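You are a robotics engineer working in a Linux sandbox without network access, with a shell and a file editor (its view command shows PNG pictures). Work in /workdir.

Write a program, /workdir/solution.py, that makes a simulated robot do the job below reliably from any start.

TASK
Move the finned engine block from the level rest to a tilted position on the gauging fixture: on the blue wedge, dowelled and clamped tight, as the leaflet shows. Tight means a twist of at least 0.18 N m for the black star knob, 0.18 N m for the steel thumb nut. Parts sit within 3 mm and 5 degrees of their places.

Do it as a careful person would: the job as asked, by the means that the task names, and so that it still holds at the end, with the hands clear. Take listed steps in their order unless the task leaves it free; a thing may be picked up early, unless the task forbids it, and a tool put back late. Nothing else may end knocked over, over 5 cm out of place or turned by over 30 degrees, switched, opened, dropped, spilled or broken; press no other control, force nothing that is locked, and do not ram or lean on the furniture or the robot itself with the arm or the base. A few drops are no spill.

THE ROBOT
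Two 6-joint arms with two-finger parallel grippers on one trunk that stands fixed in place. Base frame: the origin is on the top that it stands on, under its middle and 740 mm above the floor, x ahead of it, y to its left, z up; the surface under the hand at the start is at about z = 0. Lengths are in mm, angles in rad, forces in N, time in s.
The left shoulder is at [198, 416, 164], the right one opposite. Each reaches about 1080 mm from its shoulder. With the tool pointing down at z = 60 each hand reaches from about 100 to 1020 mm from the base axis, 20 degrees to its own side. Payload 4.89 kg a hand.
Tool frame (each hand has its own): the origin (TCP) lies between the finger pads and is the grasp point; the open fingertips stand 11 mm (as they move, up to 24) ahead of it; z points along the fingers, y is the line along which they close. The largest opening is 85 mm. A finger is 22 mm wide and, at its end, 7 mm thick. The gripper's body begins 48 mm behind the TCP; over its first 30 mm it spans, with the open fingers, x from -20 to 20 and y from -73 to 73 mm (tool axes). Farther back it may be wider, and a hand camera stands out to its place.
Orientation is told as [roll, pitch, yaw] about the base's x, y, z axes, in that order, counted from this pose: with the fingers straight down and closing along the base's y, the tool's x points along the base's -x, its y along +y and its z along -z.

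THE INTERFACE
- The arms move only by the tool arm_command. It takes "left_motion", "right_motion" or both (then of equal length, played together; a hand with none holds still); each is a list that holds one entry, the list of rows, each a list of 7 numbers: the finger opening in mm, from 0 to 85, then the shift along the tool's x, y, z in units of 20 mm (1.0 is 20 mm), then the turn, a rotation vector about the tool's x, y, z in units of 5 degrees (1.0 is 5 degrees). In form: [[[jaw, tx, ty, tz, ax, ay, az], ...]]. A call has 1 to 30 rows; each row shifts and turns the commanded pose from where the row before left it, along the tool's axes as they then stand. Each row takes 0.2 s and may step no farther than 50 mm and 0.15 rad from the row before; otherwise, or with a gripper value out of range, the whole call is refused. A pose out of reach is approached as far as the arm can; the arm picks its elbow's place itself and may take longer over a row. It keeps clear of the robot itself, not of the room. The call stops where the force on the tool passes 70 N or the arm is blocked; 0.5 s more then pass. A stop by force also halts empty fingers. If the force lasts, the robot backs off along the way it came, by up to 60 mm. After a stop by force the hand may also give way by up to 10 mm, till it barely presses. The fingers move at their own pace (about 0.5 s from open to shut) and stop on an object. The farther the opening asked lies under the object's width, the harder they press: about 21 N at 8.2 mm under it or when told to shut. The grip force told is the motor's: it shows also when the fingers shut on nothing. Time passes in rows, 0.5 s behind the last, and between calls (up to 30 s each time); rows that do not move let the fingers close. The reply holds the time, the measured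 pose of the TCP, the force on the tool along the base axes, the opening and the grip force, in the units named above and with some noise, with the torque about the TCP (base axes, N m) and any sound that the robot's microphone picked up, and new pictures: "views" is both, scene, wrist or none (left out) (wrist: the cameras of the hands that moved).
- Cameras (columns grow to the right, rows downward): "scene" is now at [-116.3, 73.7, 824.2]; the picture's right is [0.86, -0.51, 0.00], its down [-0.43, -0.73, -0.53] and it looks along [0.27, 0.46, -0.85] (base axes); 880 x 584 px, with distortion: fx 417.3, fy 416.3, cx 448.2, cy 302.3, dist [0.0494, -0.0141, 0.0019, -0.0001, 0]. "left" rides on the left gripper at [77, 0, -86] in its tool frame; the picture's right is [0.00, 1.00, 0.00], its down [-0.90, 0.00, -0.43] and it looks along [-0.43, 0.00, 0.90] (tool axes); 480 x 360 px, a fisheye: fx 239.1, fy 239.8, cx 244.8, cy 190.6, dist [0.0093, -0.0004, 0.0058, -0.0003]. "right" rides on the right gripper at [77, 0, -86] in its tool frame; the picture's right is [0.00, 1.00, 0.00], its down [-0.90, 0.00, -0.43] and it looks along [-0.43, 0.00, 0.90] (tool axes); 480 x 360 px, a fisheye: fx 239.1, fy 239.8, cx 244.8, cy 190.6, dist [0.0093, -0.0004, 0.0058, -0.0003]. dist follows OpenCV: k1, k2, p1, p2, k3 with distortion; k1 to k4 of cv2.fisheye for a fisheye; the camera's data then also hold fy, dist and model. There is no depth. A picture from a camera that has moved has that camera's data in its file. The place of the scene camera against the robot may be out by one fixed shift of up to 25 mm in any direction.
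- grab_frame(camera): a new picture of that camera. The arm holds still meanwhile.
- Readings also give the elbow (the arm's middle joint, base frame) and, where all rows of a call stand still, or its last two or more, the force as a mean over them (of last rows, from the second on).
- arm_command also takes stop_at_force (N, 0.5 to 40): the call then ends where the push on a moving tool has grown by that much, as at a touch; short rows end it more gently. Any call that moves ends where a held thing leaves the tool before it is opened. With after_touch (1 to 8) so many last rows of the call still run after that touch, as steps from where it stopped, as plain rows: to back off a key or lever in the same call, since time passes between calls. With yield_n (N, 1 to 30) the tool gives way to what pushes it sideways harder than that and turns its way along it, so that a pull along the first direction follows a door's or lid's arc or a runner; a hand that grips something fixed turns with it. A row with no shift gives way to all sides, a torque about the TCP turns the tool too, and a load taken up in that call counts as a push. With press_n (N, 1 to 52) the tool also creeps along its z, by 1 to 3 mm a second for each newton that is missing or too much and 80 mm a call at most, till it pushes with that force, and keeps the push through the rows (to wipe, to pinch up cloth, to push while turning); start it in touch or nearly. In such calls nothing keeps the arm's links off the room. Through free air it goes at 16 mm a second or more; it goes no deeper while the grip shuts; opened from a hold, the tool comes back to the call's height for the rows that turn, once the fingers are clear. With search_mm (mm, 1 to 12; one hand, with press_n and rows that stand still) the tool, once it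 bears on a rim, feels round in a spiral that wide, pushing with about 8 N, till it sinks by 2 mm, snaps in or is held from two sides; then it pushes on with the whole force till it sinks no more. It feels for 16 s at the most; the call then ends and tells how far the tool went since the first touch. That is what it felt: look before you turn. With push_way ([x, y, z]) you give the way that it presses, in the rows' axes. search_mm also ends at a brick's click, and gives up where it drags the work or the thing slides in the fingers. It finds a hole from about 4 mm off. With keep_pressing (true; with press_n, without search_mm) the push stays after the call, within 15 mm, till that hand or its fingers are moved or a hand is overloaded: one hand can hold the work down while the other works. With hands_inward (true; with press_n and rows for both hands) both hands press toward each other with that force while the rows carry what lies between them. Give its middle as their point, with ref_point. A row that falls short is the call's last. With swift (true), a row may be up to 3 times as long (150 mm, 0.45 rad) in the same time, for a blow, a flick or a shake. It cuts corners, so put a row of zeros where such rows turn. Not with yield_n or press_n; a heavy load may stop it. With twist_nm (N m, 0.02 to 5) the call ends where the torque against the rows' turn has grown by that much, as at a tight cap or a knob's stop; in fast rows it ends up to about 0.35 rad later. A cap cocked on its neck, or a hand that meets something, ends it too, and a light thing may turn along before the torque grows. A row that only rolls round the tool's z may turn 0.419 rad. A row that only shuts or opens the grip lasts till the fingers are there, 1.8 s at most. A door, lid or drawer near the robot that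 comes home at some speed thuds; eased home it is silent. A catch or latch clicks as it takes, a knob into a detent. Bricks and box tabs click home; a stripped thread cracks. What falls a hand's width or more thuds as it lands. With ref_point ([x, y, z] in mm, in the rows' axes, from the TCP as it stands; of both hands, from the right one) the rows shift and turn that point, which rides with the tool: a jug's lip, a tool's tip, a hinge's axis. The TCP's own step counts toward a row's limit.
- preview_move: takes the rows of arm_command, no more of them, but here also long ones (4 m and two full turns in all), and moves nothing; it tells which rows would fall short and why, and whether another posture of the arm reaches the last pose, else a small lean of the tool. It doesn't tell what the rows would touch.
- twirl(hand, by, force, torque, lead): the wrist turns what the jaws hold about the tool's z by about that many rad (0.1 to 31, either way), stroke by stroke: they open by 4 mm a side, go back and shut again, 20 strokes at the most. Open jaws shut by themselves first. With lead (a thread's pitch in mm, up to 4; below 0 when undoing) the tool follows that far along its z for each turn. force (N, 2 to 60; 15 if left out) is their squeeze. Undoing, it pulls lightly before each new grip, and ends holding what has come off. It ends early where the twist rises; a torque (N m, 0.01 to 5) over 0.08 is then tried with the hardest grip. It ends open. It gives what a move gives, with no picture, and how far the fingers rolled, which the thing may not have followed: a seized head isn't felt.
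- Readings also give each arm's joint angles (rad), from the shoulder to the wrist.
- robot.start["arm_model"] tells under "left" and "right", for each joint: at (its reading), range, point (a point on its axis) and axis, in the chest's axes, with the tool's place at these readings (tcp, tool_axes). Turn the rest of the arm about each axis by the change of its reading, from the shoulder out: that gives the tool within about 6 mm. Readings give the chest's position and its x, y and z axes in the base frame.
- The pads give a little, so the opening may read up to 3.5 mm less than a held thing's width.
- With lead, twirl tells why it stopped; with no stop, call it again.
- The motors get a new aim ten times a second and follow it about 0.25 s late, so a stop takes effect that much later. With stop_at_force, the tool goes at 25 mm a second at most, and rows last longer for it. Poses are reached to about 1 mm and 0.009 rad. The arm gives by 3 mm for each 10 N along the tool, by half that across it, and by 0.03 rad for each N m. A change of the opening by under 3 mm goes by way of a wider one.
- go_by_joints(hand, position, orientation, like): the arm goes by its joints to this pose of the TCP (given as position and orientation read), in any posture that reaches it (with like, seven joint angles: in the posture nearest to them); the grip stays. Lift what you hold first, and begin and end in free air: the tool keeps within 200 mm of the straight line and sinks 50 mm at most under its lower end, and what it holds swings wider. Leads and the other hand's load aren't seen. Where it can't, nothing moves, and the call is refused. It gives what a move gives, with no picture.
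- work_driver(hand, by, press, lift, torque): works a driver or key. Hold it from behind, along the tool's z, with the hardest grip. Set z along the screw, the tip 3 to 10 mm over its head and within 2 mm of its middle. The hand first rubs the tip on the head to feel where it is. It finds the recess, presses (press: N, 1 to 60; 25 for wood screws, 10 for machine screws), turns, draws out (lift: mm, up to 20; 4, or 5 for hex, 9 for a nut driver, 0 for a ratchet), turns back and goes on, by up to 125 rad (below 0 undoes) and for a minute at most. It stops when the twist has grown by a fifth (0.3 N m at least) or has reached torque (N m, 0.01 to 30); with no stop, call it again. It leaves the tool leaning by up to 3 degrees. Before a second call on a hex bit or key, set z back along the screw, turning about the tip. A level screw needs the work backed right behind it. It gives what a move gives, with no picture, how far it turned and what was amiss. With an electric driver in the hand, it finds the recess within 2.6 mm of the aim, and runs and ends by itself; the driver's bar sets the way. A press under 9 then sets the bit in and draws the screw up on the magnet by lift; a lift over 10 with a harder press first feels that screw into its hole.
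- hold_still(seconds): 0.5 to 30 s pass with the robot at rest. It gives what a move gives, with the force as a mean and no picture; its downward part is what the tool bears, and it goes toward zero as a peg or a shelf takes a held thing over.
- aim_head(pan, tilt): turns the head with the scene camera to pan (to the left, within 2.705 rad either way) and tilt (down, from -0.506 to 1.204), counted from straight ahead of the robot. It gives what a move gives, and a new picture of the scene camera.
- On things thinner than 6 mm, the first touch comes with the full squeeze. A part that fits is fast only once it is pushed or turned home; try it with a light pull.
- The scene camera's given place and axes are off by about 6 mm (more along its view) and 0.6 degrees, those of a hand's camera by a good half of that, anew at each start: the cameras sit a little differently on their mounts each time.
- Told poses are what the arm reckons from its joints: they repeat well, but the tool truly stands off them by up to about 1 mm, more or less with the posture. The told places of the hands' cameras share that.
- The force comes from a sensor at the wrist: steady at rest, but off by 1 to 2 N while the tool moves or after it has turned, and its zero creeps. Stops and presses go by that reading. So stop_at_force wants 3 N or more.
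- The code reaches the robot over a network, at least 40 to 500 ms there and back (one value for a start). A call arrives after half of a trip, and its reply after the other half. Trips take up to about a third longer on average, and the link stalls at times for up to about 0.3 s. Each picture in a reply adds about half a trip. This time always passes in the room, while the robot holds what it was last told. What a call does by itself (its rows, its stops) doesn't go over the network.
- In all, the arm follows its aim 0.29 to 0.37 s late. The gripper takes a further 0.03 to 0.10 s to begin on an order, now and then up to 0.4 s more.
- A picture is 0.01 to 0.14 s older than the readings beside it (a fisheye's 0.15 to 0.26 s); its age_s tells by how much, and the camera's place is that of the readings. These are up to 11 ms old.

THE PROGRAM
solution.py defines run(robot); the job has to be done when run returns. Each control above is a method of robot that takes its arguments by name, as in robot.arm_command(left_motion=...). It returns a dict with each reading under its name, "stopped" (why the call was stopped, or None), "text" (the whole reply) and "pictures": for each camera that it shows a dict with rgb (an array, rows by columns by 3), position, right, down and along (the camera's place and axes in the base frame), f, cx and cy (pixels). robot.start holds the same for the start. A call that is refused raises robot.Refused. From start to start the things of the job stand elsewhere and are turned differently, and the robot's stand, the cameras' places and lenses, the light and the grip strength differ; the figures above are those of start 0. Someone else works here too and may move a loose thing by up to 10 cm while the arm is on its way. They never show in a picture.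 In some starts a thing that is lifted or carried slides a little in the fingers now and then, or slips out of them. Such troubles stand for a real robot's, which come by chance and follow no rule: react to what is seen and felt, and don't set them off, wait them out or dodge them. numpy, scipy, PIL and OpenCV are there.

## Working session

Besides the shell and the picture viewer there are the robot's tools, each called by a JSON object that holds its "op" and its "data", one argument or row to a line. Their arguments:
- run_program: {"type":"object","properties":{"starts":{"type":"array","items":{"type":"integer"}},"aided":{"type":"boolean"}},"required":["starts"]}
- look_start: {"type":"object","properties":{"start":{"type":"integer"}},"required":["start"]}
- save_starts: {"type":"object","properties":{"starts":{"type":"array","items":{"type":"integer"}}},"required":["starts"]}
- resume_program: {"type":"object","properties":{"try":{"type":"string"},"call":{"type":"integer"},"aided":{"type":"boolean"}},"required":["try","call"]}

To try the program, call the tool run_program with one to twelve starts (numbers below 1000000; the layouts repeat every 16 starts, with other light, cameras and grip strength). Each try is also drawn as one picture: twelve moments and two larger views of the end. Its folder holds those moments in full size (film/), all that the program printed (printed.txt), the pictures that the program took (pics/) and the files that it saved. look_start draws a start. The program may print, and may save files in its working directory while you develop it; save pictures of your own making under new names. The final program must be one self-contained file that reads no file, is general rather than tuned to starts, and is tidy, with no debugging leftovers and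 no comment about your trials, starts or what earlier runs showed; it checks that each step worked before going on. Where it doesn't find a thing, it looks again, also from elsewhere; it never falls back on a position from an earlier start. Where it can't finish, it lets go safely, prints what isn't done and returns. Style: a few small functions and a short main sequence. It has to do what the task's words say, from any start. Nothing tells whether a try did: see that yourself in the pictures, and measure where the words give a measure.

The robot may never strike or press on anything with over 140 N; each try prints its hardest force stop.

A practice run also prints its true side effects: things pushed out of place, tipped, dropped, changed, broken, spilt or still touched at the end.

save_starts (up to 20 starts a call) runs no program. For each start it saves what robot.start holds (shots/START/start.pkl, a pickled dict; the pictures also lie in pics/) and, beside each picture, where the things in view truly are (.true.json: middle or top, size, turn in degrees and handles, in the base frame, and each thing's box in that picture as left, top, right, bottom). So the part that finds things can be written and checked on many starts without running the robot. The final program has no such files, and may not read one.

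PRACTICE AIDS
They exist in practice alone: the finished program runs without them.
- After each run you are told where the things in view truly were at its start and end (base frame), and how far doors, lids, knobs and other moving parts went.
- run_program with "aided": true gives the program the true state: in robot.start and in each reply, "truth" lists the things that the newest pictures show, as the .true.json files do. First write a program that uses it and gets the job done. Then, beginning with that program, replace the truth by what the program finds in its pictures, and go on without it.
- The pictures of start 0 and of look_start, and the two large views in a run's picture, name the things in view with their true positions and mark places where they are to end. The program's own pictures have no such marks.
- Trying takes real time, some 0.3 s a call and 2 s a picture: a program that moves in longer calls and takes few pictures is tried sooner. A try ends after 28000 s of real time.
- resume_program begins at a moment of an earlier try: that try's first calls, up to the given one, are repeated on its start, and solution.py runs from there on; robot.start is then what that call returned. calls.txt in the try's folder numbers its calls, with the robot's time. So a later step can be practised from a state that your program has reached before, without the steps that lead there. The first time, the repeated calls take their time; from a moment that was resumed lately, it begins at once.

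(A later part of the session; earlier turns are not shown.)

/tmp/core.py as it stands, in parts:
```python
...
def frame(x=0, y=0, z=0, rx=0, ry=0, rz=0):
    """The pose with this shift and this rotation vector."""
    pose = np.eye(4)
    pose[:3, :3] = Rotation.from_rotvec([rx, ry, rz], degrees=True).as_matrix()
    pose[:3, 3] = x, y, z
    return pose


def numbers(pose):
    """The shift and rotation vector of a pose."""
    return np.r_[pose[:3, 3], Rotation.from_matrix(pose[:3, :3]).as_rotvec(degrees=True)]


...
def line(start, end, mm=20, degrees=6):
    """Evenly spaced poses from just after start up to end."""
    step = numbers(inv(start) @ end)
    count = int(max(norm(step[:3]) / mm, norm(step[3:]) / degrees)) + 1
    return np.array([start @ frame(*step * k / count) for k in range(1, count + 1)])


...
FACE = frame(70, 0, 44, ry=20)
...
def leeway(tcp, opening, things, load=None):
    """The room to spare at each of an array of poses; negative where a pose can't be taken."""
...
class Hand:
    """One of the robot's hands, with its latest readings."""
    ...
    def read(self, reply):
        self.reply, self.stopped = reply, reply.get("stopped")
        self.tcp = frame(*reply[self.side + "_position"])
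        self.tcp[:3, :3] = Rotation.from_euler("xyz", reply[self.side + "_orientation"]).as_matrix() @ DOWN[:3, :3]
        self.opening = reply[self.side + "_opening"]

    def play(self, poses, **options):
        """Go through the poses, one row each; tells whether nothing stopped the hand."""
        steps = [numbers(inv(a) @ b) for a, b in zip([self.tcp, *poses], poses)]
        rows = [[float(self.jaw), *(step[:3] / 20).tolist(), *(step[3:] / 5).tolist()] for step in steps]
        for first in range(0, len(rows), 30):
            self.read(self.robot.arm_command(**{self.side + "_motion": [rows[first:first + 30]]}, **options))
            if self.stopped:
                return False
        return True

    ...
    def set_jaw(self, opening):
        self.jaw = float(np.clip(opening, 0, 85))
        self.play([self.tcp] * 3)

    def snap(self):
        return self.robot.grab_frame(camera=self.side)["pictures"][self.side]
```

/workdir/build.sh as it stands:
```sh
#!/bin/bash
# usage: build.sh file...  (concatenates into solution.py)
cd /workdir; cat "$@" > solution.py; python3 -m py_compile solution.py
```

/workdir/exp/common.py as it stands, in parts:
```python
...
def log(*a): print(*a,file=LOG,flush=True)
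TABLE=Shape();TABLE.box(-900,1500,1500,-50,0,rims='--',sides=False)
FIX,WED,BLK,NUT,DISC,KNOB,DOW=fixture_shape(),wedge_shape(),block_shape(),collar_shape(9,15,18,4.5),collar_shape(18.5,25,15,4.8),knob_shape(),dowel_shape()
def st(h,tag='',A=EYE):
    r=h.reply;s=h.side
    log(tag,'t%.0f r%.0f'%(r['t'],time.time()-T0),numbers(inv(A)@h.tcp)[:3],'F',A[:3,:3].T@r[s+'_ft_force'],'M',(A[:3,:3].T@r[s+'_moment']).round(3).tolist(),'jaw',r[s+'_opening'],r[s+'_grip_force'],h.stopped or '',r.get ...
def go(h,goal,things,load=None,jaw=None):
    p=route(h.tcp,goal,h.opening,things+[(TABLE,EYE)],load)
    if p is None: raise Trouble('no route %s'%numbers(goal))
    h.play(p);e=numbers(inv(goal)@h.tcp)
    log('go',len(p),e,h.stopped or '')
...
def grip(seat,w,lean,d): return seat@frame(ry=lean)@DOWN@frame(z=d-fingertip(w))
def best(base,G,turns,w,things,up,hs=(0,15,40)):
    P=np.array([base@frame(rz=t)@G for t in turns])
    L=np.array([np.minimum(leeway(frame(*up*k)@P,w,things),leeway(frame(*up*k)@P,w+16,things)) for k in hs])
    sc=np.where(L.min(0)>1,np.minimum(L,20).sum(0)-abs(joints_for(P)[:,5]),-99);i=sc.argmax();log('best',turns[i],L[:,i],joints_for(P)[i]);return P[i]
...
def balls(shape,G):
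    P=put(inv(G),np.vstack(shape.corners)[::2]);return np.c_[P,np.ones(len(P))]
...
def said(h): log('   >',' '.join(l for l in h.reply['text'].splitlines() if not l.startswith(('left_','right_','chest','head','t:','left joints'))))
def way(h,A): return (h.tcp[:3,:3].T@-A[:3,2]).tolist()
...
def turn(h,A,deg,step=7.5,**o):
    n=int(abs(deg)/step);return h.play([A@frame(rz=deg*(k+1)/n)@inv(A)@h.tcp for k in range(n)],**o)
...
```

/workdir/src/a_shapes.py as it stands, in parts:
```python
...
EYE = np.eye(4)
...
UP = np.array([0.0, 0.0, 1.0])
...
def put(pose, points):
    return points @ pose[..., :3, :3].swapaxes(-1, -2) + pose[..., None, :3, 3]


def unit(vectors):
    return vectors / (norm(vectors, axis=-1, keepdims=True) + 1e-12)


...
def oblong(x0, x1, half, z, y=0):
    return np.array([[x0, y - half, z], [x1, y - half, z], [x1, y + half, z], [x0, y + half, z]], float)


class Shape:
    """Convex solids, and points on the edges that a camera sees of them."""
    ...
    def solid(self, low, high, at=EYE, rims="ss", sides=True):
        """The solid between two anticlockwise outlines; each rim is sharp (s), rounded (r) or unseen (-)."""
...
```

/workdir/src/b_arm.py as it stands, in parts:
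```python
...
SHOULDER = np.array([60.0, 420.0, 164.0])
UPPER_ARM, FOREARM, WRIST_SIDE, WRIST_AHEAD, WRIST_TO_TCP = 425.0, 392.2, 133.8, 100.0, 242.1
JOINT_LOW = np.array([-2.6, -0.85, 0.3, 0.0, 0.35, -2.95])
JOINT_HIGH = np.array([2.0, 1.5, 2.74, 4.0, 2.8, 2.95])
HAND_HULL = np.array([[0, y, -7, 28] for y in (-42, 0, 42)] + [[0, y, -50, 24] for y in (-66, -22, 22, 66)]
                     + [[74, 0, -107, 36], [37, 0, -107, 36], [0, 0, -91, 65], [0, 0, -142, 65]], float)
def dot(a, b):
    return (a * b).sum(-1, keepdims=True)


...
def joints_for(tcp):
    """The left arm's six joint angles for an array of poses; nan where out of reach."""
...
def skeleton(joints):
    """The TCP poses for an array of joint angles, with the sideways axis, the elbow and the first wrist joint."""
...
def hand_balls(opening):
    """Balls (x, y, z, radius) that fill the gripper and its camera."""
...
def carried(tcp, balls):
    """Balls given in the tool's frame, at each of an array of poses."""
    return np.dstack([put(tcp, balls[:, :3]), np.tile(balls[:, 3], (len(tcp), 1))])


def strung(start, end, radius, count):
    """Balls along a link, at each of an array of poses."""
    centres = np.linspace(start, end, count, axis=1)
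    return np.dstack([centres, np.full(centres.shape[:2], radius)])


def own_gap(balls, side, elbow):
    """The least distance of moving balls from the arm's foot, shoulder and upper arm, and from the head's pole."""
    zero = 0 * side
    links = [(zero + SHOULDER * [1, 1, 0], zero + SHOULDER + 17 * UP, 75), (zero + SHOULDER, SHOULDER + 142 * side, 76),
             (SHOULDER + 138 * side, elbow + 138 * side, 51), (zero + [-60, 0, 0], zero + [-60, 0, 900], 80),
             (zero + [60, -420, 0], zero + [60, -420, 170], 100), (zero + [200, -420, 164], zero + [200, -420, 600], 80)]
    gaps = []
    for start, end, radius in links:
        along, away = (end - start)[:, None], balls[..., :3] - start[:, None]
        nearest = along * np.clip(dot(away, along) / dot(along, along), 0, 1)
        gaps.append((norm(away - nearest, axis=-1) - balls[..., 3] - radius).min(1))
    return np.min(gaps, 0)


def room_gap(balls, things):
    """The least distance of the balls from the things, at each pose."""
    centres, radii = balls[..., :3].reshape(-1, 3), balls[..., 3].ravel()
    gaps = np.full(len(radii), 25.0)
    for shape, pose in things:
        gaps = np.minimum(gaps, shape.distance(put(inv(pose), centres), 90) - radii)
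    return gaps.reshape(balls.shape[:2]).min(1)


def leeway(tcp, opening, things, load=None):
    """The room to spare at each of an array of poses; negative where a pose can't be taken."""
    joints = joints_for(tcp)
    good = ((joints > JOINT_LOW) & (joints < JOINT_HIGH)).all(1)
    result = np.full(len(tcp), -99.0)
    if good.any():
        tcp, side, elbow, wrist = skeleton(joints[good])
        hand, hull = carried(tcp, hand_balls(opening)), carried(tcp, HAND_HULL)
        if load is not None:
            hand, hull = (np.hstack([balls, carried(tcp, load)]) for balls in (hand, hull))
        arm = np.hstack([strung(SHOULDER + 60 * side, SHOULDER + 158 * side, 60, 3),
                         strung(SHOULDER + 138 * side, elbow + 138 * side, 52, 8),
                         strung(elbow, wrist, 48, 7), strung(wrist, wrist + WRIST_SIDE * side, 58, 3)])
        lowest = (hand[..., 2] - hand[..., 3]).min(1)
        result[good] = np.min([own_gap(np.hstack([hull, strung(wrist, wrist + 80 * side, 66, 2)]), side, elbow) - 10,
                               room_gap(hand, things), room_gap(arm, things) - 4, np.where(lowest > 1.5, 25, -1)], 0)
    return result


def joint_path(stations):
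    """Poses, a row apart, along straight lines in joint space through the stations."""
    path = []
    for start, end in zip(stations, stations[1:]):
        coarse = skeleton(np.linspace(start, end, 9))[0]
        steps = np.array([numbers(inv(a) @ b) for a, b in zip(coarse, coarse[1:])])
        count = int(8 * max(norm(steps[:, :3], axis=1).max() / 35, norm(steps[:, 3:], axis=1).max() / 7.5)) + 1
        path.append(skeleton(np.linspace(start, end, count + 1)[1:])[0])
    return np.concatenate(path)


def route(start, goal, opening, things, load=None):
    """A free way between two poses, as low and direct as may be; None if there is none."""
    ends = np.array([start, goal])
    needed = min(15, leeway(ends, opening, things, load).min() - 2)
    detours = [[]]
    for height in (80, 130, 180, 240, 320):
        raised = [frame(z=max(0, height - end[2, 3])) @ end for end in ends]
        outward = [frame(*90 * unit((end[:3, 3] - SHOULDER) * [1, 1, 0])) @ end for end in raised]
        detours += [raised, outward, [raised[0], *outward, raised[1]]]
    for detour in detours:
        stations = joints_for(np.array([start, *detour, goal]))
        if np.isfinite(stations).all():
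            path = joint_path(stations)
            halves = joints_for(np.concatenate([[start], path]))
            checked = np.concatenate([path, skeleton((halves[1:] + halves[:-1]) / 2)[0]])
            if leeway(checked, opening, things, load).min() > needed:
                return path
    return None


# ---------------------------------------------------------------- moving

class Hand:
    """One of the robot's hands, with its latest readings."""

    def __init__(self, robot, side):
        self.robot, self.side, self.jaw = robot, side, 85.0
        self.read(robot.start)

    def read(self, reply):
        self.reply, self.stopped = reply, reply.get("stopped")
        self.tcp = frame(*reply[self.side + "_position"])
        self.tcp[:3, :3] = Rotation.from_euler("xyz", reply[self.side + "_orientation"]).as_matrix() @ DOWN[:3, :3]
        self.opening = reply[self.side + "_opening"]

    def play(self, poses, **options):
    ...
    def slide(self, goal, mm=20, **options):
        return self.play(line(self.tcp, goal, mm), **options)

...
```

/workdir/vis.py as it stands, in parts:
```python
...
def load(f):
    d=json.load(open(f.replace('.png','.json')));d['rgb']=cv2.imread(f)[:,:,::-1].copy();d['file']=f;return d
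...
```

{"op": "resume_program", "data": {
  "try": "012_start2",
  "call": 35
}}

```text
start 2: the program ran to its end; ended at 150 s after 42 calls; force stops 0; side effects: tilt nut is still touched; picture: runs/013_start2/film.png
truly, at the start (base frame, mm): blue tilt wedge middle [260.0, 187.0, 50.0], turned -90.0 degrees; steel dowel middle [163.0, 714.0, 18.0], turned -36.0 degrees; steel dowel middle [195.0, 674.0, 18.0], turned 22.0 degrees; finned engine block middle [384.0, 658.0, 39.0], turned 87.0 degrees; brass clamp disc middle [205.0, 791.0, 8.0], turned 100.0 degrees; steel thumb nut middle [193.0, 894.0, 9.0], turned -135.0 degrees; black star knob middle [504.0, 749.0, 13.0], turned 162.0 degrees; hinge pin middle [385.0, -63.0, 47.0], turned -90.0 degrees; dowel holder middle [330.0, 840.0, 8.0], turned -90.0 degrees; nylon washer middle [320.0, -37.0, 21.0], turned -90.0 degrees; hinge pin middle [385.0, -167.0, 47.0], turned -90.0 degrees; nylon washer middle [320.0, -89.0, 21.0], turned -90.0 degrees; red locking cap middle [320.0, -141.0, 18.0], turned 0.0 degrees; peg board middle [320.0, -115.0, 13.0], turned -90.0 degrees; flanged bush middle [255.0, -37.0, 18.0], turned -90.0 degrees; red tilt wedge middle [365.0, 194.0, 58.0], turned -90.0 degrees
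truly, at the end (base frame, mm): blue tilt wedge middle [286.0, 462.0, 66.0], turned -90.0 degrees; steel dowel middle [163.0, 714.0, 18.0], turned -36.0 degrees; steel dowel middle [195.0, 674.0, 18.0], turned 22.0 degrees; finned engine block middle [384.0, 658.0, 39.0], turned 87.0 degrees; steel thumb nut middle [285.0, 400.0, 38.0], turned -66.0 degrees; red tilt wedge middle [365.0, 194.0, 58.0], turned -90.0 degrees; leaflet middle [546.0, 481.0, 133.0], turned -96.0 degrees; long hinge leaf middle [250.0, -755.0, 18.0], turned 180.0 degrees; short hinge leaf middle [250.0, -625.0, 18.0], turned -180.0 degrees; long hinge bracket middle [355.0, -735.0, 20.0], turned -90.0 degrees; short hinge bracket middle [345.0, -635.0, 20.0], turned -90.0 degrees; nylon washer middle [320.0, -37.0, 21.0], turned -90.0 degrees; flanged bush middle [255.0, -37.0, 18.0], turned -90.0 degrees
```

```bash
cd /workdir; d=$(ls -d runs/* | tail -1); echo $d; cat $d/log.txt | cut -c1-330; tail -3 $d/calls.txt
```

```text
runs/013_start2
turn0 t64 r78 [-3.5 -5.8  7.3] F [-3.3 -2.9  4.5] M [0.21, 0.19, 0.11] jaw 28.7 20.4  
   > 
   back t68 r82 [0.5 0.6 5.3] F [-0.2 -0.3 -0.5] M [0.03, -0.02, -0.01] jaw 38.4 0.0  
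turn1 t72 r90 [-3.2 -6.2  4.9] F [-0.3 -5.4  2.9] M [0.22, 0.24, 0.11] jaw 28.7 19.9  
   back t77 r93 [1.  0.4 2.6] F [ 0.1 -0.4 -0.8] M [0.05, 0.04, -0.03] jaw 38.4 0.1  
turn2 t80 r98 [-3.1 -6.5  2.7] F [-0.8 -7.7  3.4] M [0.21, 0.24, 0.12] jaw 28.7 19.4  
   back t85 r103 [1.7 1.8 0.2] F [-0.4 -0.5 -0.7] M [0.07, -0.03, -0.03] jaw 38.4 0.0  
turn3 t89 r109 [-2.7 -7.5  0. ] F [  0.4 -10.1   3. ] M [0.27, 0.19, 0.11] jaw 28.7 19.7  
   back t93 r114 [ 2.1  1.9 -2.1] F [ 0.2 -0.3 -0.5] M [0.06, 0.05, -0.01] jaw 38.4 0.0  
turn4 t97 r121 [-2.4 -7.9 -2.2] F [  1.  -10.2   3.6] M [0.25, 0.26, 0.14] jaw 28.7 19.2  
   back t102 r124 [ 2.1  1.7 -3.8] F [-0.2 -0.2 -0.5] M [0.04, 0.0, 0.0] jaw 38.1 0.1  
turn5 t105 r131 [-2.3 -7.9 -3. ] F [  1.8 -10.5   0.1] M [0.28, 0.17, 0.12] jaw 28.7 19.6  
   back t110 r135 [ 3.2  1.7 -3.5] F [ 1.6 -0.7  2.2] M [0.07, -0.01, -0.05] jaw 38.4 0.1  
turn6 t115 r141 [-2.1 -8.7 -3. ] F [ -0.5 -10.4   1.1] M [0.32, 0.11, 0.15] jaw 28.7 19.7  
   back t120 r145 [ 4.1  2.6 -3.8] F [ 1.4 -1.3  3.1] M [0.1, -0.01, -0.06] jaw 38.1 0.0  
turn7 t125 r152 [-1.8 -9.3 -2.7] F [ 2.8 -9.3  3.5] M [0.36, 0.08, 0.12] jaw 28.7 19.9  
   back t129 r155 [ 4.   1.8 -3.8] F [ 0.6 -0.8  3.5] M [0.13, -0.03, -0.05] jaw 38.4 0.1  
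turn8 t134 r162 [-1.7 -9.2 -3. ] F [ 1.3 -9.7  4.1] M [0.26, 0.04, 0.15] jaw 28.7 20.4  
   back t138 r166 [ 3.8  1.4 -3.9] F [ 1.6 -0.3  2.3] M [0.08, -0.03, -0.05] jaw 38.4 0.7  
turn9 t142 r171 [-1.7 -9.3 -2.9] F [ 3.4 -9.2  0.4] M [0.09, 0.16, 0.11] jaw 28.7 19.7  
   back t147 r175 [ 3.4  2.2 -3.9] F [ 0.1 -0.3 -0.6] M [0.05, 0.03, -0.01] jaw 38.4 0.0  
turn10 t150 r179 [ 2.8 -3.6 -2.9] F [ 0.  -1.3 -1.1] M [0.11, 0.12, 0.0] jaw 28.7 19.6 stopped in row 4 (left hand): the torque grew by the amount asked; the commanded pose is now the measured one 
   > stopped in row 4 (left hand): the torque grew by the amount asked; the commanded pose is now the measured one
75 148.3 s arm_command
76 150.1 s arm_command
77 150.2 s grab_frame
```

```bash
cd /workdir; python3 - <<'E'
s=open('src/b_arm.py').read()
old=s[s.index("    def play(self"):s.index("        for first in range(0, len(rows), 30)")]
new='''    def play(self, poses, jaws=None, **options):
        """Go through the poses, one row each; tells whether nothing stopped the hand."""
        steps = [numbers(inv(a) @ b) for a, b in zip([self.tcp, *poses], poses)]
        rows = [[float(jaw), *(step[:3] / 20).tolist(), *(step[3:] / 5).tolist()]
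                for jaw, step in zip(jaws or [self.jaw] * len(steps), steps)]
'''
s=s.replace(old,new).replace("self.play([self.tcp] * 3)","self.play([self.tcp])")
open('src/b_arm.py','w').write(s)
E
cat src/a_shapes.py src/b_arm.py exp/common.py > /tmp/core.py; cat > /tmp/t.py <<'E'
import sys,os;sys.path[:0]=['/tmp'];os.chdir('/tmp')
from core import *
for X in(285,235):
  fx=frame(X,560,rz=-90);w1=fx@frame(z=16);n1=w1@frame(160,0,8);th=[(FIX,fx),(WED,w1)]
  for l,d in((-30,4),(-20,5),(10,6),(20,5),(30,4),(40,3),(50,2)):
    G=grip(frame(z=12),30,l,d);P=np.array([n1@frame(rz=t)@G for t in range(-180,360,10)][:36])
    L=np.minimum(leeway(P,38,th),leeway(P,29,th));print(X,'nut',l,''.join('#' if x>2 else '+' if x>0 else '.' for x in L))
  F=w1@FACE;th+=[(BLK,F),(DISC,F@frame(z=73))]
  for l,d in((-20,8),(0,8),(10,8),(20,5),(30,4)):
    G=grip(frame(z=20),36,l,d);P=np.array([F@frame(z=88,rz=t)@G for t in range(-180,180,10)])
    L=np.minimum(leeway(P,46,th),leeway(P,35,th));print(X,'knob',l,''.join('#' if x>2 else '+' if x>0 else '.' for x in L))
E
python3 /tmp/t.py
cat >> exp/common.py <<'E'
def twist(h,A):
    r=h.reply;M=np.array(r['left_moment'])+np.cross((h.tcp-A)[:3,3]/1000,r['left_ft_force']);return round(float(M@A[:3,2]),3)
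E
cat > exp/m2.py <<'E'
def run(robot):
    h=Hand(robot,'left');h.jaw=0
    turn(h,n1,-60,press_n=4,push_way=way(h,n1),twist_nm=.2);st(h,'first',n1);h.set_jaw(38)
    G=grip(frame(z=12),30,20,5);S=n1@frame(rz=95)@G
    for k in range(45):
        h.jaw=38;h.play(line(h.tcp,S,40,22),swift=True);z=twist(h,n1)
        arc=[n1@frame(rz=-8.4*j,z=-.03*j)@inv(n1)@h.tcp for j in range(10)]
        h.play(arc+arc[-1:],[0]*10+[38 if k%6 else 0],twist_nm=.25)
        if k%6==0 or h.stopped: st(h,'turn%d tw %.3f zero %.3f'%(k,twist(h,n1),z),n1)
        if h.stopped: break
        if k%6==0: h.set_jaw(38)
    h.jaw=0
    for k in range(8):
        h.play([h.tcp]*3);st(h,'still tw %.3f'%twist(h,n1),n1)
        if k<7: turn(h,n1,-2,2)
    h.set_jaw(38);h.play([h.tcp]*3);st(h,'open tw %.3f'%twist(h,n1),n1)
    h.snap()
E
./build.sh src/a_shapes.py src/b_arm.py exp/common.py exp/m2.py
```

```text
285 nut -30 ###########.........................
285 nut -20 .#########+.........................
285 nut 10 ......................#####....+....
285 nut 20 ...................+########+.......
285 nut 30 ..................############......
285 nut 40 ..................############+.....
285 nut 50 .................############++.....
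285 knob -20 #########....######.............####
285 knob 0 ###########..#######################
285 knob 10 ##............######################
285 knob 20 #.............######################
285 knob 30 #...............####################
235 nut -30 ..#########.........................
235 nut -20 ....######+.........................
235 nut 10 ....................................
235 nut 20 ......................######........
235 nut 30 ....................##########......
235 nut 40 ...................###########+.....
235 nut 50 ..................###########++.....
235 knob -20 ##########....##....................
235 knob 0 ....................................
235 knob 10 .....................#########......
235 knob 20 ..................################..
235 knob 30 ..................#################.
```

{"op": "resume_program", "data": {
  "try": "012_start2",
  "call": 35
}}

```text
start 2: the program ran to its end; ended at 246 s after 87 calls; force stops 0; side effects: none; picture: runs/014_start2/film.png
truly, at the start (base frame, mm): blue tilt wedge middle [260.0, 187.0, 50.0], turned -90.0 degrees; steel dowel middle [163.0, 714.0, 18.0], turned -36.0 degrees; steel dowel middle [195.0, 674.0, 18.0], turned 22.0 degrees; finned engine block middle [384.0, 658.0, 39.0], turned 87.0 degrees; brass clamp disc middle [205.0, 791.0, 8.0], turned 100.0 degrees; steel thumb nut middle [193.0, 894.0, 9.0], turned -135.0 degrees; black star knob middle [504.0, 749.0, 13.0], turned 162.0 degrees; hinge pin middle [385.0, -63.0, 47.0], turned -90.0 degrees; dowel holder middle [330.0, 840.0, 8.0], turned -90.0 degrees; nylon washer middle [320.0, -37.0, 21.0], turned -90.0 degrees; hinge pin middle [385.0, -167.0, 47.0], turned -90.0 degrees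; nylon washer middle [320.0, -89.0, 21.0], turned -90.0 degrees; red locking cap middle [320.0, -141.0, 18.0], turned 0.0 degrees; peg board middle [320.0, -115.0, 13.0], turned -90.0 degrees; flanged bush middle [255.0, -37.0, 18.0], turned -90.0 degrees; red tilt wedge middle [365.0, 194.0, 58.0], turned -90.0 degrees
truly, at the end (base frame, mm): blue tilt wedge middle [285.0, 462.0, 66.0], turned -90.0 degrees; steel dowel middle [163.0, 714.0, 18.0], turned -36.0 degrees; steel dowel middle [195.0, 674.0, 18.0], turned 22.0 degrees; finned engine block middle [384.0, 658.0, 39.0], turned 87.0 degrees; brass clamp disc middle [205.0, 791.0, 8.0], turned 100.0 degrees; steel thumb nut middle [285.0, 400.0, 33.0], turned 173.0 degrees; black star knob middle [504.0, 749.0, 13.0], turned 162.0 degrees; red tilt wedge middle [365.0, 194.0, 58.0], turned -90.0 degrees; leaflet middle [546.0, 481.0, 133.0], turned -96.0 degrees; long hinge leaf middle [250.0, -755.0, 18.0], turned 180.0 degrees; short hinge leaf middle [250.0, -625.0, 18.0], turned -180.0 degrees; long hinge bracket middle [355.0, -735.0, 20.0], turned -90.0 degrees; short hinge bracket middle [345.0, -635.0, 20.0], turned -90.0 degrees; nylon washer middle [320.0, -37.0, 21.0], turned -90.0 degrees; flanged bush middle [255.0, -37.0, 18.0], turned -90.0 degrees
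```

```bash
cd /workdir; d=$(ls -d runs/* | tail -1); echo $d; cat $d/log.txt | cut -c1-230; tail -3 $d/calls.txt
```

```text
runs/014_start2
first t64 r5 [ 6.5  3.3 35.5] F [ 2.9 -3.3  4.5] M [-0.19, 0.21, 0.11] jaw 28.7 19.2  
turn0 tw 0.092 zero -0.010 t70 r11 [ 7.3  2.3 27.9] F [10.9 -3.2 -2. ] M [-0.1, 0.21, 0.14] jaw 29.2 19.9  
turn6 tw 0.095 zero 0.021 t102 r39 [ 6.8  1.8 29.1] F [ 6.3  1.  -2.9] M [-0.15, 0.21, 0.1] jaw 29.9 19.7  
turn12 tw 0.102 zero 0.033 t133 r67 [ 6.9  1.8 29.6] F [ 3.6  1.2 -2.4] M [-0.14, 0.18, 0.1] jaw 29.9 19.4  
turn18 tw 0.114 zero -0.001 t164 r97 [ 7.1  1.9 29. ] F [ 0.8 -0.7 -2.8] M [-0.27, 0.27, 0.12] jaw 29.6 19.9  
turn24 tw 0.090 zero 0.023 t195 r127 [ 6.3  1.5 29. ] F [ 5.  -3.6 -3. ] M [-0.26, 0.24, 0.12] jaw 29.2 20.4  
turn30 tw -0.204 zero 0.021 t226 r161 [ 2.5  6.2 29.2] F [ 0.4 -0.8 -0.2] M [-0.06, -0.02, -0.2] jaw 28.7 19.8 stopped in row 5 (left hand): the torque grew by the amount asked; the commanded pose is now the measured one 
still tw -0.155 t227 r164 [ 2.4  6.2 29.3] F [-0.7  0.3 -1. ] M [-0.06, 0.15, -0.16] jaw 28.7 19.7  
still tw 0.014 t229 r167 [ 2.6  6.1 29.2] F [ 1.   0.1 -0.8] M [-0.04, 0.23, 0.02] jaw 28.7 19.6  
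still tw 0.230 t232 r171 [ 2.9  6.  29.2] F [ 0.2  0.3 -1. ] M [-0.16, -0.11, 0.23] jaw 29.2 20.0  
still tw 0.233 t234 r174 [ 3.   5.8 29.2] F [ 0.5 -1.3  0.3] M [-0.09, -0.08, 0.24] jaw 29.2 19.8  
still tw 0.161 t236 r177 [ 3.1  5.5 29.1] F [ 1.3 -0.7 -0.3] M [-0.05, 0.18, 0.17] jaw 29.2 19.5  
still tw 0.229 t239 r180 [ 3.4  5.5 29. ] F [ 0.6  0.7 -1.1] M [-0.17, 0.04, 0.23] jaw 29.2 19.6  
still tw 0.199 t241 r184 [ 3.6  5.3 29. ] F [ 0.2 -0.1 -1.3] M [-0.16, 0.01, 0.2] jaw 29.6 19.9  
still tw 0.099 t243 r188 [ 3.7  5.4 29. ] F [ 1.5 -0.7 -0.6] M [-0.05, 0.2, 0.11] jaw 29.6 19.8  
open tw 0.018 t246 r191 [ 3.7  5.4 28.9] F [ 0.3 -0.  -1.4] M [-0.12, 0.1, 0.02] jaw 38.1 0.1  
120 244.5 s arm_command
121 245.9 s arm_command
122 246.0 s grab_frame
```

```bash
cd /workdir
python3 - <<'E'
s=open('src/b_arm.py').read()
a=s.index("def own_gap(");b=s.index("def room_gap(")
s=s[:a]+'''def links(joints):
    """The arm's links as (start, end, radius), from its foot to its hand, for an array of joint angles."""
    tcp, side, elbow, wrist = skeleton(joints)
    shoulder, hand = SHOULDER + 0 * side, put(tcp, np.array([[0, 0, -WRIST_TO_TCP], [20, 0, -50]]))
    return [(shoulder * [1, 1, 0], shoulder + 17 * UP, 75), (shoulder, shoulder + 158 * side, 60),
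            (shoulder + 138 * side, elbow + 138 * side, 52), (elbow, wrist, 50),
            (wrist, wrist + WRIST_SIDE * side, 58), (hand[:, 0], hand[:, 1], 85)]


def link_gap(balls, obstacles):
    """The least distance of the balls from the links, at each pose."""
    gaps = []
    for start, end, radius in obstacles:
        along, away = (end - start)[:, None], balls[..., :3] - start[:, None]
        nearest = along * np.clip(dot(away, along) / dot(along, along), 0, 1)
        gaps.append((norm(away - nearest, axis=-1) - balls[..., 3] - radius).min(1))
    return np.min(gaps, 0)


'''+s[b:]
a=s.index("def leeway(");b=s.index("def joint_path(")
s=s[:a]+s[b:]
a=s.index("def route(");b=s.index("# ---------------------------------------------------------------- moving")
s=s[:a]+'''def detours(start, goal):
    """Lists of joint angles to go by way of, from the most direct to the most roundabout."""
    yield []
    for height in (80, 130, 180, 240, 320):
        raised = [frame(z=max(0, height - end[2, 3])) @ end for end in (start, goal)]
        outward = [frame(*90 * unit((end[:3, 3] - SHOULDER) * [1, 1, 0])) @ end for end in raised]
        raised, outward = joints_for(np.array(raised)), joints_for(np.array(outward))
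        yield from (raised, outward, [raised[0], *outward, raised[1]])
    yield [raised[0], *(np.r_[end[0], FOLDED, end[5]] for end in raised), raised[1]]


'''+s[b:]
s=s.replace('''HAND_HULL =''','''FOLDED = np.array([-0.3, 1.55, 1.25, np.pi / 2])
MIRROR = np.diag([1.0, -1.0, 1.0, 1.0])
HEAD_POLE = (np.array([[-60.0, 0, 0]]), np.array([[-60.0, 0, 900]]), 80)
HAND_HULL =''')
s=s.replace('''    """One of the robot's hands, with its latest readings."""

    def __init__(self, robot, side):
        self.robot, self.side, self.jaw = robot, side, 85.0
''','''    """One of the robot's arms, with its latest readings. The right one is reckoned as the left one's mirror image."""

    def __init__(self, robot, side):
        self.robot, self.side, self.jaw, self.other = robot, side, 85.0, None
        self.flip = EYE if side == "left" else MIRROR
''')
s=s.replace('''    def play(self''','''    def joints(self):
        return np.delete(self.reply[self.side + "_joint angles"], 2)

    def mirrored(self, poses):
        return self.flip @ poses @ self.flip

    def leeway(self, poses, opening, things, load=None):
        """The room to spare at each of an array of poses; negative where a pose can't be taken."""
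        joints = joints_for(self.mirrored(poses))
        good = ((joints > JOINT_LOW) & (joints < JOINT_HIGH)).all(1)
        result = np.full(len(poses), -99.0)
        if not good.any():
            return result
        own, tcp, flip = links(joints[good]), poses[good], np.diag(self.flip)
        hand, hull = carried(tcp, hand_balls(opening)), carried(tcp, HAND_HULL)
        if load is not None:
            hand, hull = (np.hstack([balls, carried(tcp, load)]) for balls in (hand, hull))
        arm = np.hstack([strung(*link, count) for link, count in zip(own[1:5], (4, 8, 7, 3))]) * flip
        other = [(a * [1, -1, 1], b * [1, -1, 1], radius) for a, b, radius in links(self.other.joints()[None])]
        result[good] = np.min([link_gap(np.hstack([hull * flip, strung(*own[4][:2], 66, 3)[:, :2]]), own[:3]) - 10,
                               link_gap(np.hstack([hull, arm]) * flip, [*other, HEAD_POLE]) - 10,
                               room_gap(hand, things), room_gap(arm, things) - 4,
                               np.where((hand[..., 2] - hand[..., 3]).min(1) > 1.5, 25, -1)], 0)
        return result

    def route(self, start, goal, opening, things, load=None):
        """A free way between two poses; None if there is none."""
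        needed = min(15, self.leeway(np.array([start, goal]), opening, things, load).min() - 2)
        ends = self.mirrored(np.array([start, goal]))
        for detour in detours(*ends):
            stations = np.array([joints_for(ends[0]), *detour, joints_for(ends[1])])
            if np.isfinite(stations).all():
                path = self.mirrored(joint_path(stations))
                if self.leeway(path, opening, things, load).min() > needed:
                    return path[1::2]
        return None

    def play(self''')
s=s.replace('''"""Poses, a row apart, along straight lines in joint space through the stations."""''','''"""Poses, half a row apart, along straight lines in joint space through the stations."""''')
s=s.replace("np.linspace(start, end, count + 1)[1:]","np.linspace(start, end, 2 * count + 1)[1:]")
open('src/b_arm.py','w').write(s)
s=open('exp/common.py').read()
s=s.replace("p=route(h.tcp,goal,h.opening,things+[(TABLE,EYE)],load)","p=h.route(h.tcp,goal,h.opening,things+[(TABLE,EYE),(WALL,fx)],load)")
s=s.replace("FIX,WED,","WALL=Shape();WALL.solid(oblong(-2000,2000,200,0,590),oblong(-2000,2000,200,2000,590),rims='--',sides=False);WALL.solid(oblong(460,2000,200,0,400),oblong(460,2000,200,280,400),rims='--',sides=False)\nFIX,WED,")
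s=s.replace("leeway(frame","H[0].leeway(frame").replace("r['left_moment']","r[h.side+'_moment']").replace("r['left_ft_force']","r[h.side+'_ft_force']")
s+='''
H=[]
def hands(robot):
    h,b=Hand(robot,'left'),Hand(robot,'right');h.other,b.other=b,h;H[:]=h,b;return h,b
def folded(h,swing): return h.mirrored(skeleton(np.r_[swing,FOLDED,0][None])[0][0])
LEAF=Shape();LEAF.solid(oblong(-96,96,210,0),oblong(36,40,210,265),rims='--',sides=False)
'''
open('exp/common.py','w').write(s)
E
cat > exp/m2.py <<'E'
def run(robot):
    h,b=hands(robot);h.jaw=0;things=[(FIX,fx),(WED,w1),(WED,frame(365,284,rz=-90)),(LEAF,frame(546,481,rz=-6))]
    turn(h,n1,-60,press_n=4,push_way=way(h,n1),twist_nm=.2);st(h,'first',n1);h.set_jaw(40);h.slide(h.tcp@frame(z=-50))
    log(numbers(folded(h,0)));go(h,folded(h,0),things)
    G=grip(frame(z=12),30,0,9);P=np.array([n1@frame(rz=t)@G for t in range(0,360,10)])
    log(b.leeway(P,40,things).round(),joints_for(b.mirrored(P))[:,5])
    T=n1@frame(rz=270)@G;b.jaw=42
    go(b,T@frame(z=-130),things);b.slide(T@frame(z=-25));b.slide(T,stop_at_force=8);st(b,'down',n1);b.snap();log(b.joints())
    b.set_jaw(0);st(b,'shut',n1)
    b.read(robot.twirl(hand='right',by=1.5,force=15,torque=.4,lead=1.25));st(b,'twirl',n1);said(b);log(b.joints());b.snap()
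E
./build.sh src/a_shapes.py src/b_arm.py exp/common.py exp/m2.py; cat > /tmp/t.py <<'E'
import os,pickle;os.chdir('/tmp');exec(open('/workdir/solution.py').read())
class R: start=pickle.load(open('/workdir/shots/2/start.pkl','rb'))
h,b=hands(R);print(abs(b.mirrored(skeleton(b.joints()[None])[0][0])-b.tcp).max())
h.reply=dict(h.reply);h.reply['left_joint angles']=[0,FOLDED[0],0,*FOLDED[1:],0];print(numbers(folded(h,0)))
for X in 285,235:
  fx=frame(X,560,rz=-90);w1=fx@frame(z=16);n1=w1@frame(160,0,8);things=[(FIX,fx),(WED,w1),(LEAF,frame(501,604,rz=-4))]
  G=grip(frame(z=12),30,0,9);P=np.array([n1@frame(rz=t)@G for t in range(0,360,15)])
  print(b.leeway(P,40,things).round(),joints_for(b.mirrored(P))[:,5].round(1),sep='\n')
  print(len(b.route(folded(b,1.57),P[18]@frame(z=-130),42,things+[(WALL,fx)])))
  G=grip(frame(z=20),36,0,7);P=np.array([w1@FACE@frame(z=88,rz=t)@G for t in range(0,360,15)])
  print(b.leeway(P,46,things).round(),joints_for(b.mirrored(P))[:,5].round(1),sep='\n')
E
python3 /tmp/t.py
```

```text
0.3480459261996316
[406.6  286.2  451.59   0.   180.    -0.  ]
[-11.  -8.   2.   4.   4.  -1.  -0.  -1.   4.   4.   4.   4.   4.   4.   4.   4.   4.  -1.  -0.  -1.   4.   4. -99. -99.]
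[ 2.7  2.5  2.2  1.9  1.7  1.4  1.1  0.9  0.6  0.4  0.1 -0.2 -0.4 -0.7 -0.9 -1.2 -1.5 -1.7 -2.  -2.3 -2.5 -2.8 -3.   3. ]Traceback (most recent call last):
  File "/tmp/t.py", line 9, in <module>
    print(len(b.route(folded(b,1.57),P[18]@frame(z=-130),42,things+[(WALL,fx)])))
          ~~~^^^^^^^^^^^^^^^^^^^^^^^^^^^^^^^^^^^^^^^^^^^^^^^^^^^^^^^^^^^^^^^^^^^
TypeError: object of type 'NoneType' has no len()
```

```bash
cd /workdir; sed -i 's/P\[18\]/P[16]/' /tmp/t.py; python3 /tmp/t.py; sed -i 's/frame(rz=270)@G/frame(rz=235)@G/' exp/m2.py; ./build.sh src/a_shapes.py src/b_arm.py exp/common.py exp/m2.py
```

```text
0.3480459261996316
[406.6  286.2  451.59   0.   180.    -0.  ]
[-11.  -8.   2.   4.   4.  -1.  -0.  -1.   4.   4.   4.   4.   4.   4.   4.   4.   4.  -1.  -0.  -1.   4.   4. -99. -99.]
[ 2.7  2.5  2.2  1.9  1.7  1.4  1.1  0.9  0.6  0.4  0.1 -0.2 -0.4 -0.7 -0.9 -1.2 -1.5 -1.7 -2.  -2.3 -2.5 -2.8 -3.   3. ]Traceback (most recent call last):
  File "/tmp/t.py", line 9, in <module>
    print(len(b.route(folded(b,1.57),P[16]@frame(z=-130),42,things+[(WALL,fx)])))
          ~~~^^^^^^^^^^^^^^^^^^^^^^^^^^^^^^^^^^^^^^^^^^^^^^^^^^^^^^^^^^^^^^^^^^^
TypeError: object of type 'NoneType' has no len()
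```

```bash
cd /workdir; python3 - <<'E'
import os,pickle;os.chdir('/tmp');exec(open('/workdir/solution.py').read())
class R: start=pickle.load(open('/workdir/shots/2/start.pkl','rb'))
h,b=hands(R)
h.reply=dict(h.reply);h.reply['left_joint angles']=[0,FOLDED[0],0,*FOLDED[1:],0]
things=[(FIX,fx),(WED,w1),(LEAF,frame(501,604,rz=-4)),(WALL,fx)]
G=grip(frame(z=12),30,0,9);T=n1@frame(rz=240)@G@frame(z=-130)
ends=b.mirrored(np.array([folded(b,1.57),T]));d=list(detours(*ends))[-1];st_=np.array([joints_for(ends[0]),*d,joints_for(ends[1])]);print(st_)
p=b.mirrored(joint_path(st_));L=b.leeway(p,42,things);print(len(p))
for x,l in list(zip(p,L))[::6]: print(x[:3,3].round(),l.round(),end='; ')
E
```

```text
[[ 1.57 -0.3   1.55  1.25  1.57  0.  ]
 [ 1.57 -0.3   1.55  1.25  1.57  0.  ]
 [ 1.57 -0.3   1.55  1.25  1.57  0.  ]
 [ 1.14 -0.3   1.55  1.25  1.57 -1.47]
 [ 1.14   nan   nan   nan  1.57 -1.47]
 [ 1.14  0.96  0.58  1.53  1.57 -1.47]]
numpy/linalg/_linalg.py:2431: RuntimeWarning: invalid value encountered in det
  r = _umath_linalg.det(a, signature=signature)
Traceback (most recent call last):
  File "<stdin>", line 8, in <module>
  File "<string>", line 321, in joint_path
  File "<string>", line 33, in numbers
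  File "scipy/spatial/transform/_rotation.pyx", line 1159, in scipy.spatial.transform._rotation.Rotation.from_matrix
numpy.linalg.LinAlgError: SVD did not converge
```

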